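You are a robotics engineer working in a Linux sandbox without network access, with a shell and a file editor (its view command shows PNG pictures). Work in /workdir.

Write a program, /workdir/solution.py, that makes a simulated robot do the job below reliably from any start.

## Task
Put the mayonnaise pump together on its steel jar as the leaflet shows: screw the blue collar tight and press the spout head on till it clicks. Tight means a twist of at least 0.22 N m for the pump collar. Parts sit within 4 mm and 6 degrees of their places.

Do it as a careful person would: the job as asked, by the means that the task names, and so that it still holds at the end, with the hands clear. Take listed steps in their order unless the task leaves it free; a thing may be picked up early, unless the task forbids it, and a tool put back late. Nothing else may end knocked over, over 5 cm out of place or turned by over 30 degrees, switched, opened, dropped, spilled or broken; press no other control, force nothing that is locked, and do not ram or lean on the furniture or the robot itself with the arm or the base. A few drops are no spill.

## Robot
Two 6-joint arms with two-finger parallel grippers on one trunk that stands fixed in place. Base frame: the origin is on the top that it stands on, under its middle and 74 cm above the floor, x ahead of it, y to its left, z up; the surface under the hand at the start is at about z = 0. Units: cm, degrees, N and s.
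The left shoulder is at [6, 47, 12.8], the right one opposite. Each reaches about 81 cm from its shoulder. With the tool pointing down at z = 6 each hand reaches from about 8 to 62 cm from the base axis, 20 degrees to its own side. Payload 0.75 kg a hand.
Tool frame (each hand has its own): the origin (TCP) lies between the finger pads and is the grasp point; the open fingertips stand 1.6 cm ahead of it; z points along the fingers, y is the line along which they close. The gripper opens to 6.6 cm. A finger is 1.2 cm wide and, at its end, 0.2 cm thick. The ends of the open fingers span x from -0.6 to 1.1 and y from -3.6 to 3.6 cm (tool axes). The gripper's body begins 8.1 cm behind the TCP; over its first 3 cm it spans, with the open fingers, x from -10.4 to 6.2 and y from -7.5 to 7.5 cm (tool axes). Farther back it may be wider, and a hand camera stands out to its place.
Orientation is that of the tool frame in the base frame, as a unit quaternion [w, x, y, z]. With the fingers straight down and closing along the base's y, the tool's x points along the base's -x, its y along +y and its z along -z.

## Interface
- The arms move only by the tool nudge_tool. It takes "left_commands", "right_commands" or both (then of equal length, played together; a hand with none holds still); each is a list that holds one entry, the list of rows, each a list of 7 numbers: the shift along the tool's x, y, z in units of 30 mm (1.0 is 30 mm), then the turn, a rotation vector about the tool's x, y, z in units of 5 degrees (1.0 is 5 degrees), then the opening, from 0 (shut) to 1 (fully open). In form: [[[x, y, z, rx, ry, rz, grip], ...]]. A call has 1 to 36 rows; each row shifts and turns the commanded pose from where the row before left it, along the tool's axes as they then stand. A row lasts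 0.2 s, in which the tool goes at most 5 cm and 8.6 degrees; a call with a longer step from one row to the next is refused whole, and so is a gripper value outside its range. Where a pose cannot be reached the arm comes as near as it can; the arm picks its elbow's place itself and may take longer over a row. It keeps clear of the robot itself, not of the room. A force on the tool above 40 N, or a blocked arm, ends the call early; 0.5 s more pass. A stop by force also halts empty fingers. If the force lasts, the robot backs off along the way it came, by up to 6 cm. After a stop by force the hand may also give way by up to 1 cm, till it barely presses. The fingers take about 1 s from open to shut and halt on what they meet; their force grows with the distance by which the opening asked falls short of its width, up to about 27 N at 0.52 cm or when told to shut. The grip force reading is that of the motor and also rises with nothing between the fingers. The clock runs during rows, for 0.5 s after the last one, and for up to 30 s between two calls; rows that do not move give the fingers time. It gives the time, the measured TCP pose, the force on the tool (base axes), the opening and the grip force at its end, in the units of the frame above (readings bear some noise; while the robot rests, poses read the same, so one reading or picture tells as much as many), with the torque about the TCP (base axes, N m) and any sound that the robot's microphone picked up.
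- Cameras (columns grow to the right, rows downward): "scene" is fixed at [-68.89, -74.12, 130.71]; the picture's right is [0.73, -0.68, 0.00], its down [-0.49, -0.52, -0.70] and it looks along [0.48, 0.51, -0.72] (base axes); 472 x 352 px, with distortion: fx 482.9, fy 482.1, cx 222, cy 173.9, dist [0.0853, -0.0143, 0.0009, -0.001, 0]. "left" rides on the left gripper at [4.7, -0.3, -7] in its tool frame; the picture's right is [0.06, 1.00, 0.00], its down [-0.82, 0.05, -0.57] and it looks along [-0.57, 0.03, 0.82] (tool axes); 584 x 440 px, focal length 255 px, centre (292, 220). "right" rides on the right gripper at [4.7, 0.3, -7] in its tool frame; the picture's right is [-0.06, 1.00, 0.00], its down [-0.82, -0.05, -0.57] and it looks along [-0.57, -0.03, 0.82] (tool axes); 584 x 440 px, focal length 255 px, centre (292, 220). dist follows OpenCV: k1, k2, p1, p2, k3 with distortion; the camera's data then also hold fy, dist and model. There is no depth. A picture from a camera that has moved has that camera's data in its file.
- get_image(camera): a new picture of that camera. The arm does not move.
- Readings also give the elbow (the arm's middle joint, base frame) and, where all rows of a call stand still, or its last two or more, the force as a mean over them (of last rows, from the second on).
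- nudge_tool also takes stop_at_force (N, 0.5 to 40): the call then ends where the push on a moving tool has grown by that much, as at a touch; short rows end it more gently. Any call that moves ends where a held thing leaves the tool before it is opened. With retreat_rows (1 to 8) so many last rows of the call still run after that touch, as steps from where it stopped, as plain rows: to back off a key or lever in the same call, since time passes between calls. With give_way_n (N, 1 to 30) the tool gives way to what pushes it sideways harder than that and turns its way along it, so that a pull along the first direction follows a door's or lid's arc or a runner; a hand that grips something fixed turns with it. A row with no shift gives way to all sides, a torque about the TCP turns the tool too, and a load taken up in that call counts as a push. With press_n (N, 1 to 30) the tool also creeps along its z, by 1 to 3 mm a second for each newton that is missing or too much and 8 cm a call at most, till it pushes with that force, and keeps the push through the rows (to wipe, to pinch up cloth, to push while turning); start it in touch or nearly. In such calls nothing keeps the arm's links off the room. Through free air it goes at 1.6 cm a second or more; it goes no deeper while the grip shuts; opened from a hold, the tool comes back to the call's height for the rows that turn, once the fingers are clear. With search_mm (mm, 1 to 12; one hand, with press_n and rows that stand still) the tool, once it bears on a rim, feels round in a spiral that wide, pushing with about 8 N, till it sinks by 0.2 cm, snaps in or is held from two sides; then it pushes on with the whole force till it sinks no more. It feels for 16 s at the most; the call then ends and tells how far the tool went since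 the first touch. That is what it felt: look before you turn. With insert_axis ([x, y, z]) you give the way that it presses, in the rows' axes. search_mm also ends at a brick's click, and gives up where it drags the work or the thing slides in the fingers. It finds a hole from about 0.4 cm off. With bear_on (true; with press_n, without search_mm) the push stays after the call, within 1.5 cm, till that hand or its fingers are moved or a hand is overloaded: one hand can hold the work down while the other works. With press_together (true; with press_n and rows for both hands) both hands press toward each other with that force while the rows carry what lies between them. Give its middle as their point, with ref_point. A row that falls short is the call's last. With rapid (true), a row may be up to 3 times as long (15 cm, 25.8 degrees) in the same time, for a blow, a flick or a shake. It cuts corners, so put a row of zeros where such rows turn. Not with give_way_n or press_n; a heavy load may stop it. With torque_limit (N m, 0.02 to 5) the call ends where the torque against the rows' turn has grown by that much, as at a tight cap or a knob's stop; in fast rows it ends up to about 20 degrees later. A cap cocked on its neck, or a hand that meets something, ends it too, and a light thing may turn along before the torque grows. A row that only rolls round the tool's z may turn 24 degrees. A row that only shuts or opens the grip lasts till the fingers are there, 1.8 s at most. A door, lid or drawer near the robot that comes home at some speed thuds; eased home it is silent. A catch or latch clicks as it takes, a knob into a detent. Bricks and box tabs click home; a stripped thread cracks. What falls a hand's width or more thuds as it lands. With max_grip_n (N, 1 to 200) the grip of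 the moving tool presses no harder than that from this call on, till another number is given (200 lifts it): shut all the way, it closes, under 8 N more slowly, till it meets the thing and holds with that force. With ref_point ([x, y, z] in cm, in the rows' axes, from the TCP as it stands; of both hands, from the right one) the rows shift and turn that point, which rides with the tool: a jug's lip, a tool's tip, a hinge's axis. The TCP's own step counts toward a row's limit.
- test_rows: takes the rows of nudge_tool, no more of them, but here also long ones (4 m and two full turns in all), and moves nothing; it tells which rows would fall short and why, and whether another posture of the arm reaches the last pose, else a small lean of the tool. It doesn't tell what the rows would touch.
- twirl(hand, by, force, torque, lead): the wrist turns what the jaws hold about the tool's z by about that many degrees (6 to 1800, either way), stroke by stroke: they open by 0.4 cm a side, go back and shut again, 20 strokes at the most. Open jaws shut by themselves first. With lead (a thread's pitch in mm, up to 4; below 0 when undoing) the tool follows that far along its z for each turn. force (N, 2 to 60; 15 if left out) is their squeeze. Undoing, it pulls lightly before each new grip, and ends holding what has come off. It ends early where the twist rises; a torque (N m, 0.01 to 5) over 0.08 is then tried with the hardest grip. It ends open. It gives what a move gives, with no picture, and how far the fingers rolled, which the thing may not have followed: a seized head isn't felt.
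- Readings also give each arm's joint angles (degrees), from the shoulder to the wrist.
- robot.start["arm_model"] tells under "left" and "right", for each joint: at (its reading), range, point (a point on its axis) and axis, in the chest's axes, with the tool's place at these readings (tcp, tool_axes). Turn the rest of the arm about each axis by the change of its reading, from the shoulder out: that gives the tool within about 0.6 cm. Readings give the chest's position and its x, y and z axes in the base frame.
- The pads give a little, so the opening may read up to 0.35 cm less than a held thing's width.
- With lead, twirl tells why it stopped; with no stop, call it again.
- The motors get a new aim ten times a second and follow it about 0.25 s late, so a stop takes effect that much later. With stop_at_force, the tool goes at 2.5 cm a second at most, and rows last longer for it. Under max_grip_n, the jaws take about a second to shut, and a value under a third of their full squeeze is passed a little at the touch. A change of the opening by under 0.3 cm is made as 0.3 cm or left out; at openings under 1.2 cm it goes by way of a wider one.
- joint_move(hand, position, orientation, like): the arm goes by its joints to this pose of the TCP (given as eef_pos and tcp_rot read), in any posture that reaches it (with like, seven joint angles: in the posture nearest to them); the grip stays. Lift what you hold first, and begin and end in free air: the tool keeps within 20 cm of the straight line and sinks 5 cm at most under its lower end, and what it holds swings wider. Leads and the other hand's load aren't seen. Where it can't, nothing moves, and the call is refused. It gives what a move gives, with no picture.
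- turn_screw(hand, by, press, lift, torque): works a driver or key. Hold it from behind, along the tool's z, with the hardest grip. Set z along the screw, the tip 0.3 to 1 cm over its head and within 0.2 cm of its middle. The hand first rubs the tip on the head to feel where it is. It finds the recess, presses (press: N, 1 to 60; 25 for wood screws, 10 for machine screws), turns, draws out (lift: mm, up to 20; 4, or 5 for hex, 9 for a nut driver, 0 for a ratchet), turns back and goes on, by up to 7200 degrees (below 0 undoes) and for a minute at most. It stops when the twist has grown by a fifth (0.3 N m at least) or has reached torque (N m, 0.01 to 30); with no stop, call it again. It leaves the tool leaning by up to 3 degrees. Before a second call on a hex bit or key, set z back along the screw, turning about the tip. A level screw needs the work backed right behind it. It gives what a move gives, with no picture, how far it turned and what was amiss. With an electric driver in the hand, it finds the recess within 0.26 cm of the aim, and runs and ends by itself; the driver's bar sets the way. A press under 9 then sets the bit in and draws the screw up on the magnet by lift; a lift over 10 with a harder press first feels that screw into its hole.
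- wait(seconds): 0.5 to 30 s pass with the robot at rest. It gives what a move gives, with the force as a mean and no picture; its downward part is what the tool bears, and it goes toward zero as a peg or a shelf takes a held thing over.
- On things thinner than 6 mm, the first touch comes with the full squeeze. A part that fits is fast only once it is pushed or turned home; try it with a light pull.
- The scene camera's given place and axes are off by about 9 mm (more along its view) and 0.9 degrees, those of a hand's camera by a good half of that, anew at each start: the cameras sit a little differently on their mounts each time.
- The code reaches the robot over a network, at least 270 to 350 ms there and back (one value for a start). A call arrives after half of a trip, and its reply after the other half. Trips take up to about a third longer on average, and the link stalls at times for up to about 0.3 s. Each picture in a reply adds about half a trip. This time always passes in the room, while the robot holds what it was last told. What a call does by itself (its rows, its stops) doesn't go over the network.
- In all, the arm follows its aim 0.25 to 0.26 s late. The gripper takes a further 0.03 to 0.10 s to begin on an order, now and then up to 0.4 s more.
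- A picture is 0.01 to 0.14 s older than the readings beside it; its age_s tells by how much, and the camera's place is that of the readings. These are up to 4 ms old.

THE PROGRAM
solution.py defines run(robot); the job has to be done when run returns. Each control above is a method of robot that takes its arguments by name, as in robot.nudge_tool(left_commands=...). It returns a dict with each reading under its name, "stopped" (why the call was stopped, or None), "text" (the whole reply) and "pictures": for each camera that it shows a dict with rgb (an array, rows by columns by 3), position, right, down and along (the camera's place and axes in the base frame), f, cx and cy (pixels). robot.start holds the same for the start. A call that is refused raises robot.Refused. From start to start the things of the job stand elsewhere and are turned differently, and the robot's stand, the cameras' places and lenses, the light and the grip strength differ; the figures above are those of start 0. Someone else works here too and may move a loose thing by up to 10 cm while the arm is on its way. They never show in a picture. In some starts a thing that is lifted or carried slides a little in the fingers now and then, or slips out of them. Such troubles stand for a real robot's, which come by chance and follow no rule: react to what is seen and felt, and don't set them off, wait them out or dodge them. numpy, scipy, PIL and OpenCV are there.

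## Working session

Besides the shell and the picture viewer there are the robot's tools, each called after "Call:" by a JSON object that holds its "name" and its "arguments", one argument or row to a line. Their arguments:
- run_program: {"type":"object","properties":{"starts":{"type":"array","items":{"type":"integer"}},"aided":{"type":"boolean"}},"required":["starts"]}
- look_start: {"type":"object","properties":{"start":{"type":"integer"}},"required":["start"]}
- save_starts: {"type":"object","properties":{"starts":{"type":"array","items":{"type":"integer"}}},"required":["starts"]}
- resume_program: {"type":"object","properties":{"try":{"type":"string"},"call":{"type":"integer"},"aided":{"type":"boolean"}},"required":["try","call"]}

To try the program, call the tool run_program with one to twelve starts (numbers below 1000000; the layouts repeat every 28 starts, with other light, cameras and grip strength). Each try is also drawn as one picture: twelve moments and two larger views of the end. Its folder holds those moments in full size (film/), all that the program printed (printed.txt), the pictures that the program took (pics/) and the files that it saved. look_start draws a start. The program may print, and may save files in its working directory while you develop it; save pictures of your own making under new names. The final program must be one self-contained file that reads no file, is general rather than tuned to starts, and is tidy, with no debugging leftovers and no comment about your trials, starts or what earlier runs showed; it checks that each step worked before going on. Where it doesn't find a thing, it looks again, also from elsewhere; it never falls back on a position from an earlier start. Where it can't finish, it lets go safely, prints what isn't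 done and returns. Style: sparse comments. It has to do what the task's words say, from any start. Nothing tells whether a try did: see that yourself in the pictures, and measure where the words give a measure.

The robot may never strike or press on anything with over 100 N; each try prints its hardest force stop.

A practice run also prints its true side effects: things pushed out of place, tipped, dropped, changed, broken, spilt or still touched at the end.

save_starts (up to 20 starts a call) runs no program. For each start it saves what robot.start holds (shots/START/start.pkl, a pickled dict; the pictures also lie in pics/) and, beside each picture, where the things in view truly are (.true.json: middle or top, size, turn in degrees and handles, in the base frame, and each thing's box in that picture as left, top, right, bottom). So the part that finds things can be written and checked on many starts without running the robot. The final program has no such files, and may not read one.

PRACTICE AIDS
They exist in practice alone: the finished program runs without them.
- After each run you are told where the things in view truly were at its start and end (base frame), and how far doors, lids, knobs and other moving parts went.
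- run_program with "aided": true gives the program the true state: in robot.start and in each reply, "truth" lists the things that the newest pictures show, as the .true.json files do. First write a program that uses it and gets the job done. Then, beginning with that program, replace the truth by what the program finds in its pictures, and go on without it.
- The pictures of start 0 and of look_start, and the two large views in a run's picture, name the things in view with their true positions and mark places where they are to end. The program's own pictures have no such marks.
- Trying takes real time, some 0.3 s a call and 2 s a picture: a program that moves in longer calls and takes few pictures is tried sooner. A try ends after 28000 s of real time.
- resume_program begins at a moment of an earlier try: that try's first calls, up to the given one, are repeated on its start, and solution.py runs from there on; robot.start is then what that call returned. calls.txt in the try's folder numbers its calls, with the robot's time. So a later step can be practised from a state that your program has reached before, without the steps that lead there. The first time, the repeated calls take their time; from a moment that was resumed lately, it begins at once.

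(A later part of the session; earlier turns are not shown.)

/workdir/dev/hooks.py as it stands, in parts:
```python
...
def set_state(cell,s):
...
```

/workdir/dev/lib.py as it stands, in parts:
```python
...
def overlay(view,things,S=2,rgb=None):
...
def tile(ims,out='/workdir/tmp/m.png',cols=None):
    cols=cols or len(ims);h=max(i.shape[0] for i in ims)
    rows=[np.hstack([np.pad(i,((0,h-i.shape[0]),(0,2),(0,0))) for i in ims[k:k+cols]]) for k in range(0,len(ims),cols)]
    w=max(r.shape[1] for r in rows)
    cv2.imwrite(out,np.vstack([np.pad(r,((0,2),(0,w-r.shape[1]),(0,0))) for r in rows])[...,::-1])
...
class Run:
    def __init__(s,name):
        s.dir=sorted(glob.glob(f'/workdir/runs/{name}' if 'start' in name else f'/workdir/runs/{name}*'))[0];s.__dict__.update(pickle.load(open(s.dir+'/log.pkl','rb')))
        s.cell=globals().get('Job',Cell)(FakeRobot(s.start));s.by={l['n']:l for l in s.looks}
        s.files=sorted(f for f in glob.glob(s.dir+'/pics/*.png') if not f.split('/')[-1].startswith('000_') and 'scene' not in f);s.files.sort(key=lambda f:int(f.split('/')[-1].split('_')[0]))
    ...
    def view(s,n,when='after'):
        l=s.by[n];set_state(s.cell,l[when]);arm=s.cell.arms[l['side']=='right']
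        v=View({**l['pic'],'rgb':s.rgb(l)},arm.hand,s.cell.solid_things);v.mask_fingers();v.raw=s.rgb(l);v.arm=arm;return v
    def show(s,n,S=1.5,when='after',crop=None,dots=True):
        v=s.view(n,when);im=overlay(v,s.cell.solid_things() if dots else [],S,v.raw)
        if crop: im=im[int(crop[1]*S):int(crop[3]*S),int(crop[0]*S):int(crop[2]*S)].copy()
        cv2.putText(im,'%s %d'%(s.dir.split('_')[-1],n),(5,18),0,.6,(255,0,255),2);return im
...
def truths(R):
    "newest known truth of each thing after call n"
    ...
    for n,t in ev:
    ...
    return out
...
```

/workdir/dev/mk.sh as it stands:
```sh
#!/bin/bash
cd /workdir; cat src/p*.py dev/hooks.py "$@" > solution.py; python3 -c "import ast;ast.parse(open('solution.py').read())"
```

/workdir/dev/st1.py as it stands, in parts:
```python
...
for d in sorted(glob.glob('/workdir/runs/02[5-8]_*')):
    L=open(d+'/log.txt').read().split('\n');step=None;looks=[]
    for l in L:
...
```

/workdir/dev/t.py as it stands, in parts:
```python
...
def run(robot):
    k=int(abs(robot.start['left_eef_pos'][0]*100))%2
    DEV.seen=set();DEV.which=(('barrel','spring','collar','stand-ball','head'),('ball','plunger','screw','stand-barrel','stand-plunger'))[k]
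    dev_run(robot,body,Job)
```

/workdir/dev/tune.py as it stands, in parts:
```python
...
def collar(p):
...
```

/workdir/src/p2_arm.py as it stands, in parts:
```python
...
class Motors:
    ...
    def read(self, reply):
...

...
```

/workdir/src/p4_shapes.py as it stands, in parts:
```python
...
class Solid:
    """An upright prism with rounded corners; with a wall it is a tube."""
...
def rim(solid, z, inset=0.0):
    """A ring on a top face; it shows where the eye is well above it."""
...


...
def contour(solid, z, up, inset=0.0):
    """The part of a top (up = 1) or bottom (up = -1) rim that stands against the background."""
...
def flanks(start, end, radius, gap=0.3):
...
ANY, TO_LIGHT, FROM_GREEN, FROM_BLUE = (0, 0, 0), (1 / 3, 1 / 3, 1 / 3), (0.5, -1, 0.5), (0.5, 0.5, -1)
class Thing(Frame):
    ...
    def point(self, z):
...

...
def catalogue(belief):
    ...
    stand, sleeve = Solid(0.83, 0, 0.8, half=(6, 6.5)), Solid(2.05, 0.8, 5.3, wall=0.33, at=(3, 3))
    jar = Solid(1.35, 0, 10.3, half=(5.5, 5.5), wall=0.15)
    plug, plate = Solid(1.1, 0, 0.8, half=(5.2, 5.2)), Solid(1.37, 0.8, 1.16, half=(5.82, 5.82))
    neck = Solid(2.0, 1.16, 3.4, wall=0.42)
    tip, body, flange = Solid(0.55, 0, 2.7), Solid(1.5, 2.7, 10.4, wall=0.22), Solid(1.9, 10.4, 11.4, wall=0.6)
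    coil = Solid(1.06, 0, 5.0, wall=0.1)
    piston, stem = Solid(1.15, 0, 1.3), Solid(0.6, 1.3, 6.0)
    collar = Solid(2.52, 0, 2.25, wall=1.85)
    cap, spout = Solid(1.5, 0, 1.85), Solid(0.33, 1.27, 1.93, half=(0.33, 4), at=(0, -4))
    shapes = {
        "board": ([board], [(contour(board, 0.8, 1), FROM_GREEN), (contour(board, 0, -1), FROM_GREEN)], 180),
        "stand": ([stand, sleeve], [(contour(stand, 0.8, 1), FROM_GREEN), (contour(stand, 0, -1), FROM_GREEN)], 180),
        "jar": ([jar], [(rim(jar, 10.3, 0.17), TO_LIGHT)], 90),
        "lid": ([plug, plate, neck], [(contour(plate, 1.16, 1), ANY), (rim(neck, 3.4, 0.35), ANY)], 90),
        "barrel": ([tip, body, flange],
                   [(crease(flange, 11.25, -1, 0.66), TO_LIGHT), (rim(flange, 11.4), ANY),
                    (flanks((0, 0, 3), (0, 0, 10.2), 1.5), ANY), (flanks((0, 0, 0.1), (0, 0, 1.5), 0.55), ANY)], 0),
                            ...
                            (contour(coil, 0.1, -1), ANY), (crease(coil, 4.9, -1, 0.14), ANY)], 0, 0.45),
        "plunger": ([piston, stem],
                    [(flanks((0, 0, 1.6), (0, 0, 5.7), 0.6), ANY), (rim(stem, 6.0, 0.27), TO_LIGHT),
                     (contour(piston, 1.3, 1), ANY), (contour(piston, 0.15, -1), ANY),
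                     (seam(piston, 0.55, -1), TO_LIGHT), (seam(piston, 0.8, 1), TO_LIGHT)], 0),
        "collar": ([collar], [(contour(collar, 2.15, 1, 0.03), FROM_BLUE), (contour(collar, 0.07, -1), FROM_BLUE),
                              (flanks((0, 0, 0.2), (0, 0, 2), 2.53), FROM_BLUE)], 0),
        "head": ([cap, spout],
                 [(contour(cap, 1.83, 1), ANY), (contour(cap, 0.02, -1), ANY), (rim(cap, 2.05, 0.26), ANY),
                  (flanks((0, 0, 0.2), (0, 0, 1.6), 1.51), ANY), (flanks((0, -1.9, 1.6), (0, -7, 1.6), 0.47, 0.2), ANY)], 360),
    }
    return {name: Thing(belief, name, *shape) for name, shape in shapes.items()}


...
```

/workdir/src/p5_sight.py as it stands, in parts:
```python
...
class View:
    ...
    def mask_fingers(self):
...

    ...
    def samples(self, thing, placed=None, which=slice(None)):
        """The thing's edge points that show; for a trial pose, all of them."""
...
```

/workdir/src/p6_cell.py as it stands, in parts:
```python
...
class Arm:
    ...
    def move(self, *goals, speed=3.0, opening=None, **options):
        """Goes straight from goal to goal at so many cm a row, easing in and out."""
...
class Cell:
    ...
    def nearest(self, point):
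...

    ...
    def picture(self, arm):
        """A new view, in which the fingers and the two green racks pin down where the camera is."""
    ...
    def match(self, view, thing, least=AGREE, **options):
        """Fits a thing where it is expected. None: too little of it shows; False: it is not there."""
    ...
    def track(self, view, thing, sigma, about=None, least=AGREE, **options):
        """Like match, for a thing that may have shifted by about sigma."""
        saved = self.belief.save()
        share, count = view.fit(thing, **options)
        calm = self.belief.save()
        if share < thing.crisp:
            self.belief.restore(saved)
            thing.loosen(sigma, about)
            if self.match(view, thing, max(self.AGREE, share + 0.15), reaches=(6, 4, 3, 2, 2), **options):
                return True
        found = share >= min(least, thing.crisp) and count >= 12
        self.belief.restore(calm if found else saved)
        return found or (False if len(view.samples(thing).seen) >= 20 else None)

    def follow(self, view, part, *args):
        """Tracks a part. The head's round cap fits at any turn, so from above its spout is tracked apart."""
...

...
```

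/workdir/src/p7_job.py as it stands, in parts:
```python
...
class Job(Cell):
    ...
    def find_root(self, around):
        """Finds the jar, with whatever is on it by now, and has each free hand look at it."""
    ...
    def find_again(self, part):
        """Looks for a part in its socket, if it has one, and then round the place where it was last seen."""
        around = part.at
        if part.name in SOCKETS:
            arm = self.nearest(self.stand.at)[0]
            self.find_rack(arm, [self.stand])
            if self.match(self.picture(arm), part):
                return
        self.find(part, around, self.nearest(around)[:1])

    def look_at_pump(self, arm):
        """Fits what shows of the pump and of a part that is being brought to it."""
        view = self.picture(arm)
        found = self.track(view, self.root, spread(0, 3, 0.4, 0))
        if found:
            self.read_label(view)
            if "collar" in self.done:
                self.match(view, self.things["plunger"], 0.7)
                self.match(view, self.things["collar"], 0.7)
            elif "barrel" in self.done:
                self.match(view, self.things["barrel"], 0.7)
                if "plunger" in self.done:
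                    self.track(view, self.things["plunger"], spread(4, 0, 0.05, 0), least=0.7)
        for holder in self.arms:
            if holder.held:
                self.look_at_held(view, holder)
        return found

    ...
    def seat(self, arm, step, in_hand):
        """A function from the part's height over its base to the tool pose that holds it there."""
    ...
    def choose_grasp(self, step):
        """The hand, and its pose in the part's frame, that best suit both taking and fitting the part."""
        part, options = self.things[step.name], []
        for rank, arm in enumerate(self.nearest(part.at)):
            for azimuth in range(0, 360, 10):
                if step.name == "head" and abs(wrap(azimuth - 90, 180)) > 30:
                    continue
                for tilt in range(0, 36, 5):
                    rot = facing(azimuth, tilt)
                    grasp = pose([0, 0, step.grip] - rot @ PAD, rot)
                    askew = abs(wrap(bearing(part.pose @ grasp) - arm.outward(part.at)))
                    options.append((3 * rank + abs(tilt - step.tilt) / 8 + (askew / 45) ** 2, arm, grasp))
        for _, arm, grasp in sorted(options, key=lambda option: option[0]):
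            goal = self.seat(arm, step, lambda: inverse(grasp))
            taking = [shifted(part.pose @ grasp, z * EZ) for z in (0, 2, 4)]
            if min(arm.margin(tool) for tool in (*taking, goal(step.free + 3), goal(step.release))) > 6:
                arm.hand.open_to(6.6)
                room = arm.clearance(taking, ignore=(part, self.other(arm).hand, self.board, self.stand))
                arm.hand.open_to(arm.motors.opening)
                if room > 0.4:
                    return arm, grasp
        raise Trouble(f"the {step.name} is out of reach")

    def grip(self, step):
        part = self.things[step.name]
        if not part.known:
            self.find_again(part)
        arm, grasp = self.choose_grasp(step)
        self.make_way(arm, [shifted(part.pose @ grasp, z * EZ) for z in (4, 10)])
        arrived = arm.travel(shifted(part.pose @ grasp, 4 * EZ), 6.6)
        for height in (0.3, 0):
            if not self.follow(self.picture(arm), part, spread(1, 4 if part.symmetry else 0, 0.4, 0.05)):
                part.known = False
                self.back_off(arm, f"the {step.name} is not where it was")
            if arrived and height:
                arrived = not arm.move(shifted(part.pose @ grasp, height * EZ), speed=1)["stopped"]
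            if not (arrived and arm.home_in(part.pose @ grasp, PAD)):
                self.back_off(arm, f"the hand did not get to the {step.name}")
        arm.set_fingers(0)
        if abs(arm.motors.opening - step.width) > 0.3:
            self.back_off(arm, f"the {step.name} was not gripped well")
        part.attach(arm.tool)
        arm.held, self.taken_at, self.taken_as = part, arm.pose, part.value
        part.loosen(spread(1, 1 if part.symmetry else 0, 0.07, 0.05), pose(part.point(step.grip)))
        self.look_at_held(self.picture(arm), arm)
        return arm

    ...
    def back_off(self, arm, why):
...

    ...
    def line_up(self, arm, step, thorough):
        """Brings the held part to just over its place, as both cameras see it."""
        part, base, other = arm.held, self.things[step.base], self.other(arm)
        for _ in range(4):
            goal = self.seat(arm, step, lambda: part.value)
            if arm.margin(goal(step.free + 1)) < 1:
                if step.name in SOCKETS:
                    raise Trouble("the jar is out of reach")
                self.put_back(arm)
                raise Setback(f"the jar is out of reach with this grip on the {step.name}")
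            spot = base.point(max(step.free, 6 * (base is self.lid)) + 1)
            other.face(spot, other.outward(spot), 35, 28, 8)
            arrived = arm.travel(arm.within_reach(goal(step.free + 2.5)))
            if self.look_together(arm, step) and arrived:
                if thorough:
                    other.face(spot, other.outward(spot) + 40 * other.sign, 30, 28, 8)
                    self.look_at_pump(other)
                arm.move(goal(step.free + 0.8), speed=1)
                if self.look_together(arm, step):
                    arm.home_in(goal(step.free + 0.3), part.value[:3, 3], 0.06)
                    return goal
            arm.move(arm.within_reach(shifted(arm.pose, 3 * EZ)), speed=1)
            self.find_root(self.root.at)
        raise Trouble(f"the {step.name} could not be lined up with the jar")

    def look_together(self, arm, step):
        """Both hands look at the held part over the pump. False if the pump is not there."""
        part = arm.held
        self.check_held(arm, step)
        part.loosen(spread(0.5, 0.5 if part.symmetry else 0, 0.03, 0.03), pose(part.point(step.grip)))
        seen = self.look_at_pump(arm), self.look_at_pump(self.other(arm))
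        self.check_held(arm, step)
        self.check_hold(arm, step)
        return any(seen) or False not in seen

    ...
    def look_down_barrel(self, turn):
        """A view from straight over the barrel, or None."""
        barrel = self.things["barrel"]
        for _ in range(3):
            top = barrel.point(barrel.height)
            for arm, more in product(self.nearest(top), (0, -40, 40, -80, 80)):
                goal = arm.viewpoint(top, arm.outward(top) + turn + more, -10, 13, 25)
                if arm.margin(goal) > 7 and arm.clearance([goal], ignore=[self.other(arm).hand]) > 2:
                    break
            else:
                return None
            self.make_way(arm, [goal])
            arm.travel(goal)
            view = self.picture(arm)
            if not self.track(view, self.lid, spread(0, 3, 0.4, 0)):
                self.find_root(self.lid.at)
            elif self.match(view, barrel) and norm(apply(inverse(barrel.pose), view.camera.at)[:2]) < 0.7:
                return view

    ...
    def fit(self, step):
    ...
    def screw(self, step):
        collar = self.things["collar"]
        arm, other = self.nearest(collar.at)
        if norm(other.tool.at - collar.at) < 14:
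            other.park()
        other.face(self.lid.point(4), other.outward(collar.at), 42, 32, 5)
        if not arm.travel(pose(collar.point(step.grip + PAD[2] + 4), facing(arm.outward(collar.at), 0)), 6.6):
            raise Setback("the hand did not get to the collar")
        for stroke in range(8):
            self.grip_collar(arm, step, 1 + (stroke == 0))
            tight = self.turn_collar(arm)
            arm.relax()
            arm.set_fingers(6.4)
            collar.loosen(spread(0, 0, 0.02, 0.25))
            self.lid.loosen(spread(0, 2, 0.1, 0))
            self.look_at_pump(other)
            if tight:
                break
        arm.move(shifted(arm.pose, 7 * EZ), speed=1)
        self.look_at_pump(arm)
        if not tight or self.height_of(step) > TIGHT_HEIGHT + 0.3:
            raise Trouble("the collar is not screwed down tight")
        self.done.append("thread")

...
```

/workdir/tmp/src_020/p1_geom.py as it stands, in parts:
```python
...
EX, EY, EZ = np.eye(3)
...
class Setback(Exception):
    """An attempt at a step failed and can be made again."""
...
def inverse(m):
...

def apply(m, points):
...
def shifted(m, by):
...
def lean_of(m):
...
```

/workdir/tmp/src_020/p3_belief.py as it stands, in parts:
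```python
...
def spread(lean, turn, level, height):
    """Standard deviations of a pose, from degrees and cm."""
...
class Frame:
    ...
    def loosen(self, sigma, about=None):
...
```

```bash
cd /workdir/dev && cat > t96.py <<'E'
from lib import *
R=Run('030_start96')
tile([R.show(n,1.0) for n in (428,430,437,467)],cols=2)
T=truths(R)
for n,k,kw,r,aims in R.calls:
    if 428<n<468: print(n,r['left_eef_pos'],r['left_ft_force'],r['left_opening'],np.round(r['left_joint angles']),r['stopped'],T[n]['spout head']['centre'])
E
python3 t96.py
```

```text
429 [16.92, 13.9, 6.72] [-1.6, -0.6, 0.2] 6.59 [ 84.  -3.   0. 133. -39.  36.  82.] None [14.2, 14.2, 1.9]
431 [17.01, 13.89, 3.08] [-1.8, 1.8, 0.1] 6.59 [ 84.   2.   0. 135. -47.  30.  91.] None [14.2, 14.2, 1.9]
432 [17.02, 13.74, 2.74] [-0.8, 4.4, 2.0] 6.59 [ 84.   3.   0. 135. -48.  29.  92.] None [14.2, 14.2, 1.9]
433 [17.02, 13.7, 2.75] [-0.1, 2.3, 1.1] 6.59 [ 84.   3.   0. 135. -48.  29.  93.] None [14.2, 14.2, 1.9]
434 [16.9, 13.69, 2.69] [0.6, 0.3, -0.6] 6.59 [ 84.   3.   0. 135. -48.  29.  93.] None [14.0, 14.2, 1.9]
435 [16.9, 13.71, 2.69] [1.9, -1.0, -1.0] 6.59 [ 84.   3.   0. 135. -48.  29.  93.] None [14.0, 14.2, 1.9]
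436 [16.9, 13.72, 2.69] [1.1, -2.5, 1.5] 6.59 [ 84.   3.   0. 135. -48.  29.  93.] None [14.0, 14.2, 1.9]
438 [16.89, 13.66, 2.7] [-1.2, -0.4, 0.6] 6.59 [ 84.   3.   0. 135. -48.  28.  93.] None [14.0, 14.2, 1.9]
439 [16.9, 13.66, 2.7] [-1.9, -0.9, 0.0] 6.59 [ 84.   3.   0. 135. -48.  28.  93.] None [14.0, 14.2, 1.9]
440 [16.99, 13.44, 6.65] [0.5, -4.8, -1.6] 6.59 [ 84.  -3.   0. 132. -38.  35.  81.] None [14.0, 14.2, 1.9]
441 [17.0, 13.44, 6.66] [0.6, -4.7, -1.3] 6.59 [ 84.  -3.   0. 132. -39.  35.  82.] None [14.0, 14.2, 1.9]
442 [16.44, 15.93, 19.94] [-1.7, 3.7, -2.9] 6.59 [71. -2.  0. 98.  0. 90.  2.] None [14.0, 14.2, 1.9]
444 [13.14, 18.09, 15.03] [0.5, -3.7, 3.4] 6.59 [ 79. -16.   0. 122.  -5.  64.  38.] None [14.0, 14.2, 1.9]
446 [17.03, 13.99, 6.89] [0.7, -3.3, 2.7] 6.59 [ 84.  -4.   0. 133. -39.  36.  80.] None [14.0, 14.2, 1.9]
448 [16.43, 13.97, 2.83] [0.3, 1.0, 0.8] 6.59 [ 84.   2.   0. 136. -47.  29.  91.] None [14.0, 14.2, 1.9]
449 [16.69, 13.77, 3.01] [0.2, 2.4, 2.3] 6.59 [ 84.   2.   0. 136. -49.  29.  92.] None [14.0, 14.2, 1.9]
450 [16.74, 13.61, 2.86] [-2.2, 3.3, 0.7] 6.59 [ 84.   3.   0. 135. -49.  29.  93.] None [14.0, 14.2, 1.9]
451 [16.74, 13.58, 2.88] [-0.5, 1.4, 0.9] 6.59 [ 84.   3.   0. 135. -49.  29.  93.] None [14.0, 14.2, 1.9]
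452 [16.64, 13.71, 2.8] [-0.3, 1.3, -2.2] 6.59 [ 84.   3.   0. 135. -48.  29.  93.] None [14.0, 14.2, 1.9]
453 [16.64, 13.72, 2.8] [-1.2, -2.6, -0.9] 6.59 [ 84.   3.   0. 135. -48.  29.  93.] None [14.0, 14.2, 1.9]
454 [16.68, 13.84, 2.75] [-1.3, 0.4, -1.0] 6.59 [ 84.   3.   0. 135. -47.  29.  92.] None [14.0, 14.3, 1.9]
456 [16.71, 13.84, 2.76] [-2.5, 0.7, 2.5] 6.59 [ 84.   3.   0. 135. -47.  29.  92.] None [14.0, 14.3, 1.9]
457 [16.72, 13.82, 2.76] [-2.3, 1.6, 1.6] 6.59 [ 84.   3.   0. 135. -47.  29.  92.] None [14.0, 14.3, 1.9]
458 [16.74, 13.79, 2.79] [-2.9, 1.7, 2.6] 6.59 [ 84.   3.   0. 135. -47.  29.  92.] None [14.0, 14.3, 1.9]
459 [16.74, 13.78, 2.79] [-0.1, 0.3, 2.0] 6.59 [ 84.   3.   0. 135. -47.  29.  92.] None [14.0, 14.3, 1.9]
460 [16.78, 13.77, 2.82] [-1.4, 0.0, 2.8] 6.59 [ 84.   3.   0. 135. -47.  29.  92.] None [14.0, 14.2, 1.9]
461 [16.85, 13.71, 2.85] [1.2, -0.4, 4.4] 6.59 [ 83.   3.   0. 135. -46.  29.  92.] None [14.0, 14.2, 1.9]
462 [16.86, 13.67, 2.87] [0.9, 1.7, 2.7] 6.59 [ 83.   3.   0. 135. -45.  29.  92.] None [14.0, 14.2, 1.9]
463 [16.85, 13.66, 2.87] [2.1, 2.2, 3.9] 6.59 [ 83.   3.   0. 135. -45.  29.  92.] None [14.0, 14.2, 1.9]
464 [16.69, 13.67, 2.94] [2.1, 1.7, 3.7] 6.59 [ 83.   2.   0. 135. -44.  28.  92.] None [13.8, 14.2, 1.9]
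465 [16.68, 13.67, 2.94] [3.7, 1.0, 5.1] 6.59 [ 83.   2.   0. 135. -44.  28.  92.] None [13.8, 14.2, 1.9]
466 [16.53, 13.65, 2.86] [1.2, -2.2, 5.6] 2.77 [ 83.   2.   0. 135. -43.  28.  92.] None [13.2, 14.0, 1.9]
```

View /workdir/tmp/m.png

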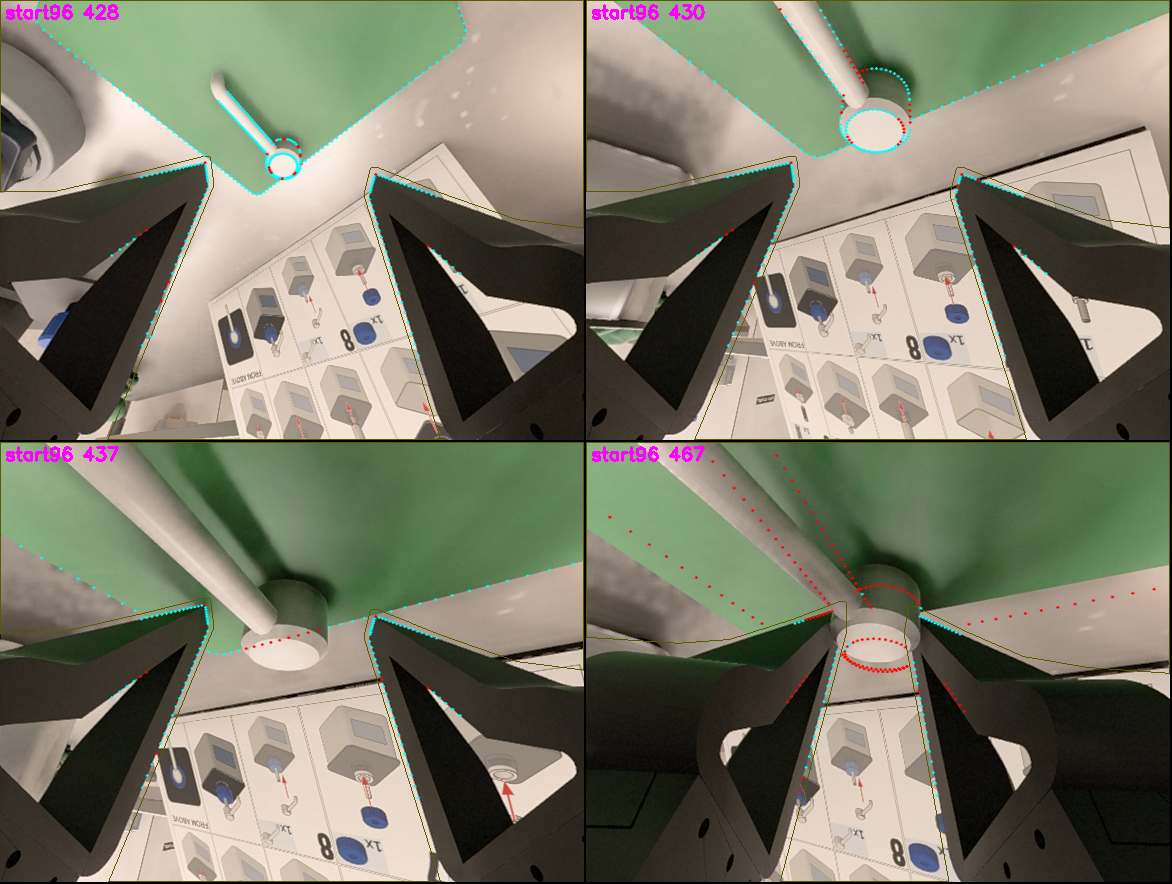

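```bash
cd /workdir/dev && cat > t96.py <<'E'
from lib import *
R=Run('030_start96');ims=[]
for n in (437,455,487):
    v=R.view(n,'before');c=R.cell;h=c.things['head'];h.known=True
    c.match(v,v.hand);v.mask_fingers();c.match(v,c.board,.7,reaches=(6,4,3,2,2))
    h.loosen(spread(1,4,.4,.05));print(v.fit(h,(6,4,3,2,2)),h.at,lean_of(h.pose),apply(inverse(v.arm.pose),h.point(1.15)))
    im=overlay(v,[h,c.board],2,v.raw)[0:520,200:760];ims.append(im)
tile(ims)
E
python3 t96.py
```

```text
(np.float64(0.6592592592592592), 89) [17.18 14.45  0.9 ] 0.5321097684452891 [ 0.47 -0.17  0.47]
(np.float64(0.6474820143884892), 90) [17.19 14.42  0.89] 0.8561961729987709 [ 0.29 -0.12  0.66]
(np.float64(0.6474820143884892), 90) [16.23 14.76  0.91] 0.4017854991031891 [0.36 0.02 0.64]
```

View /workdir/tmp/m.png

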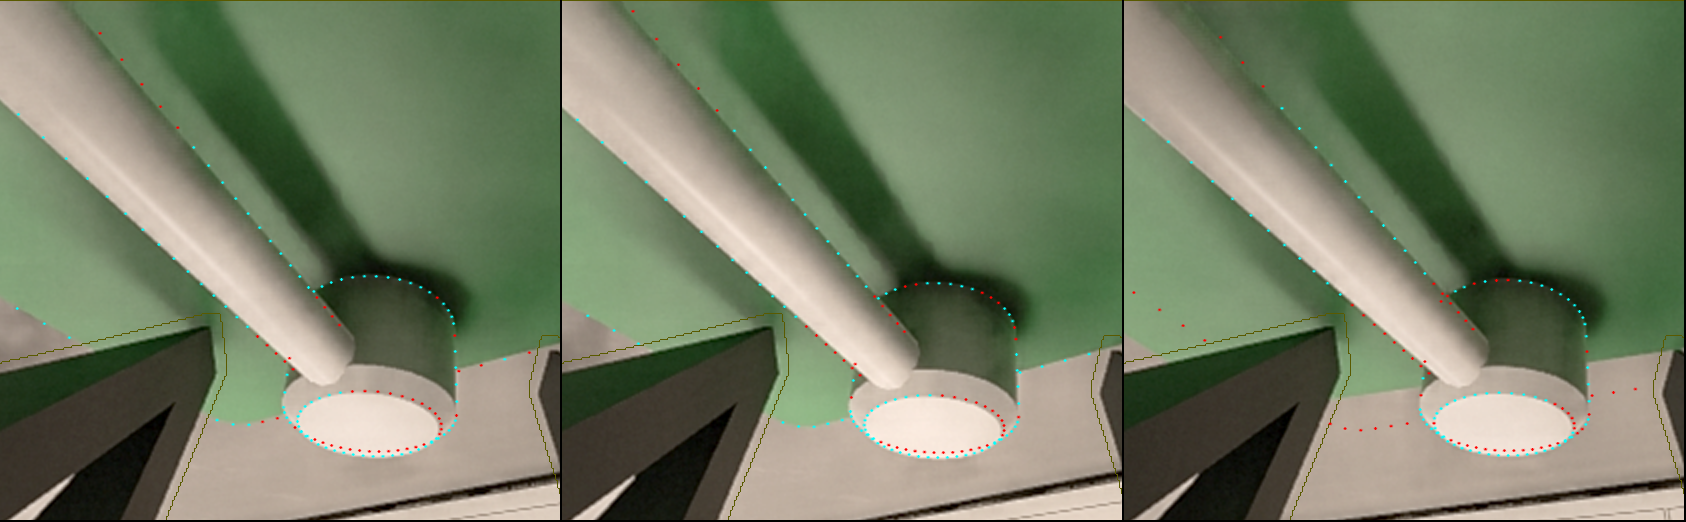

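```bash
cd /workdir/dev && cat > tuneh.py <<'E'
from lib import *
import re
from multiprocessing import Pool
cases=[('030_start96',n) for n in (428,430,437,445,447,455)]
for name in ('028_start92','028_start94','028_start97','028_start99','028_start101','027_start85'):
    L=open(glob.glob('/workdir/runs/'+name)[0]+'/log.txt').read().split('== head')[-1]
    ns=[int(x) for x in re.findall(r'\[(\d+)\] look \w+ .*head',L)]
    cases+=[(name,n) for n in ns[:3]+ns[-4:]]
RR={n:Run(n) for n in {c[0] for c in cases}}
V=[]
for name,n in cases:
    R=RR[name];v=R.view(n,'after');V.append((R,n,v))
def edges(p):
    zc,zt,rt,zs,rs,rc=p
    cap=Solid(rc,0,1.85)
    return [(contour(cap,zc,1),ANY),(contour(cap,0.02,-1),ANY),(rim(cap,zt,rc-rt),ANY),(flanks((0,0,.2),(0,0,1.6),rc+.01),ANY),(flanks((0,-1.9,zs),(0,-7,zs),rs,.2),ANY)]
def score(p):
    out=[]
    for R,n,v in V:
        set_state(R.cell,R.by[n]['after']);h=R.cell.things['head'];h.known=True;h.edges=edges(p)
        h.loosen(spread(1,2,.2,.02 if h.parent is None else .1));out.append(v.fit(h,(5,4,3,2,2))[0])
    return np.array(out)
p=np.array([1.83,2.05,1.24,1.6,.47,1.5]);s=score(p);print(p,s.mean(),s)
W=np.r_[np.full(6,3),np.ones(len(V)-6)];W/=W.sum()
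with Pool(8) as P:
    for it,st in enumerate((.08,.06,.04,.04,.03,.02,.02)):
        c=[p+k*st*d for d in [*np.eye(6)[:4],np.eye(6)[4]/2,np.eye(6)[5]/2,np.array([1,1,0,0,0,0]),np.array([1,1,0,1,0,0]),np.array([0,1,-.5,0,0,0])] for k in (-1,1)]+[p]
        r=P.map(score,c);k=np.argmax([x@W for x in r]);p=c[k];print(p,round(r[k]@W,3))
print(r[k])
E
nproc; time python3 tuneh.py
```

```text
2
[1.83 2.05 1.24 1.6  0.47 1.5 ] 0.8322825321232413 [0.87 0.87 0.64 0.85 0.85 0.65 0.89 0.88 0.87 0.82 0.74 0.89 0.88 0.83 0.86 0.84 0.89 0.81 0.81 0.91 0.86 0.81 0.89 0.85 0.76 0.85 0.81 0.88 0.91 0.95 0.82 0.78 0.94 0.89 0.86 0.84 0.84 0.84 0.84
 0.9  0.   0.92 0.9  0.86 0.91 0.76 0.96 0.9 ]
[1.83 2.13 1.2  1.6  0.47 1.5 ] 0.848
[1.83 2.13 1.2  1.6  0.47 1.47] 0.851
[1.83 2.13 1.2  1.56 0.47 1.47] 0.856
[1.83 2.13 1.2  1.56 0.47 1.47] 0.856
[1.83 2.13 1.2  1.56 0.47 1.47] 0.856
[1.83 2.13 1.2  1.56 0.47 1.47] 0.856
[1.83 2.13 1.2  1.56 0.47 1.47] 0.856
[0.89 0.88 0.84 0.85 0.88 0.82 0.89 0.88 0.88 0.82 0.85 0.9  0.89 0.85 0.87 0.87 0.89 0.83 0.83 0.9  0.86 0.88 0.92 0.87 0.78 0.84 0.88 0.91 0.91 0.95 0.79 0.79 0.93 0.89 0.89 0.87 0.86 0.87 0.86
 0.92 0.   0.93 0.9  0.9  0.91 0.73 0.97 0.88]
real	5m13.550s
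user	9m57.200s
sys	0m5.150s
```

```bash
cd /workdir && python3 - <<'E'
def edit(p,pairs):
    s=open(p).read()
    for a,b in pairs:
        assert s.count(a)==1,(a,s.count(a));s=s.replace(a,b)
    open(p,'w').write(s)
edit('src/p4_shapes.py',[
("cap, spout = Solid(1.5, 0, 1.85), Solid(0.33, 1.27, 1.93,","cap, spout = Solid(1.48, 0, 1.85), Solid(0.33, 1.24, 1.9,"),
("(rim(cap, 2.05, 0.26), ANY),\n                  (flanks((0, 0, 0.2), (0, 0, 1.6), 1.51), ANY), (flanks((0, -1.9, 1.6), (0, -7, 1.6), 0.47, 0.2), ANY)], 360),",
 "(rim(cap, 2.13, 0.28), ANY),\n                  (flanks((0, 0, 0.2), (0, 0, 1.6), 1.49), ANY),\n                  (flanks((0, -1.9, 1.57), (0, -7, 1.57), 0.47, 0.2), ANY)], 360),")])
edit('src/p6_cell.py',[("max(self.AGREE, share + 0.15)","max(self.AGREE, least, share + 0.15)")])
edit('src/p7_job.py',[
("            if self.match(self.picture(arm), part):\n                return","            if self.match(self.picture(arm), part, 0.4):\n                return"),
("        found = self.track(view, self.root, spread(0, 3, 0.4, 0))\n        if found:","        found = self.track_root(view)\n        if found:"),
("    def look_at_pump(self, arm):",'''    def track_root(self, view):
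        return self.track(view, self.root, spread(0, 3, 0.4, 0), least=0.75 if self.root is self.jar else self.AGREE)

    def look_at_pump(self, arm):'''),
("                self.track(view, self.root, spread(0, 3, 0.4, 0))\n","                self.track_root(view)\n"),
("if not self.track(view, self.lid, spread(0, 3, 0.4, 0)):","if not self.track_root(view):"),
("abs(tilt - step.tilt) / 8 + (askew / 45) ** 2","(abs(tilt - step.tilt) / 8) ** 1.5 + (askew / 45) ** 2"),
("                    options.append((3 * rank + (abs(tilt - step.tilt) / 8) ** 1.5 + (askew / 45) ** 2, arm, grasp))",
 "                    cost = 3 * rank + (abs(tilt - step.tilt) / 8) ** 1.5 + (askew / 45) ** 2\n                    options.append((cost, arm, grasp))"),
("""        for height in (0.3, 0):
            if not self.follow(self.picture(arm), part, spread(1, 4 if part.symmetry else 0, 0.4, 0.05)):
                part.known = False
                self.back_off(arm, f"the {step.name} is not where it was")
""","""        for height, least in ((0.3, self.AGREE), (0, 0.5)):
            if not self.follow(self.picture(arm), part, spread(1, 4 if part.symmetry else 0, 0.4, 0.05), None, least):
                part.known = False
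                self.back_off(arm, f"the {step.name} is not where it was")
"""),
("""        if abs(arm.motors.opening - step.width) > 0.3:
            self.back_off""","""        if abs(arm.motors.opening - step.width) > 0.3:
            part.known = part.parent is self.lid
            self.back_off"""),
("""        for _ in range(4):
            goal = self.seat(arm, step, lambda: part.value)""","""        for needed in (all, all, any, any):
            goal = self.seat(arm, step, lambda: part.value)"""),
("if self.look_together(arm, step) and arrived:","if self.look_together(arm, step, needed) and arrived:"),
("                if self.look_together(arm, step):","                if self.look_together(arm, step, needed):"),
('''    def look_together(self, arm, step):
        """Both hands look at the held part over the pump. False if the pump is not there."""''',
'''    def look_together(self, arm, step, needed):
        """Both hands look at the held part over the pump. True if all, or any, who could see the pump do."""'''),
("        return any(seen) or False not in seen","        return any(seen) and needed(found is not False for found in seen)"),
('''        collar = self.things["collar"]
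        arm, other = self.nearest(collar.at)
''','''        collar = self.things["collar"]
        if self.attempt:
            self.find_root(self.lid.at)
        arm, other = self.nearest(collar.at)
'''),
('''                arm.move(shifted(arm.pose, 7 * EZ), speed=1)
                self.find_root(self.lid.at)
                raise Setback("the jar is not where it was")''','''                arm.move(shifted(arm.pose, 7 * EZ), speed=1)
                raise Setback("the jar is not where it was")'''),
])
E
cd dev; cat > t.py.add <<'E'
E
cat > st2.py <<'E'
from lib import *
import re
for d in sorted(glob.glob('/workdir/runs/028_*')):
    R=Run(d.split('/')[-1]);L=open(d+'/log.txt').read().split('lined')[0]
    ns=[int(x) for x in re.findall(r'\[(\d+)\] look left [^\n]*jar 0.00/0',L)]
    print([len(R.view(n).samples(R.cell.jar).seen) for n in ns[-2:]],end=' ')
E
python3 st2.py
```

```text
[0, 0] [0, 0] [0, 0] [0, 0] [0, 0] [0, 0] [0, 0] [0, 0] [0, 0] [0, 0] [0, 0] [0, 0] 
```

```bash
cd /workdir && sed -i 's/part.known = part.parent is self.lid/part.known = part.rides_on(self.root)/' src/p7_job.py && rm dev/t.py.add && sed -i "s/('ball','plunger','screw'/('lid','ball','plunger','screw'/; s/(('barrel','spring'/(('lid','barrel','spring'/" dev/t.py && cp dev/t.py dev/shove.py && dev/mk.sh dev/full.py dev/shove.py && echo ok
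```

```text
ok
```

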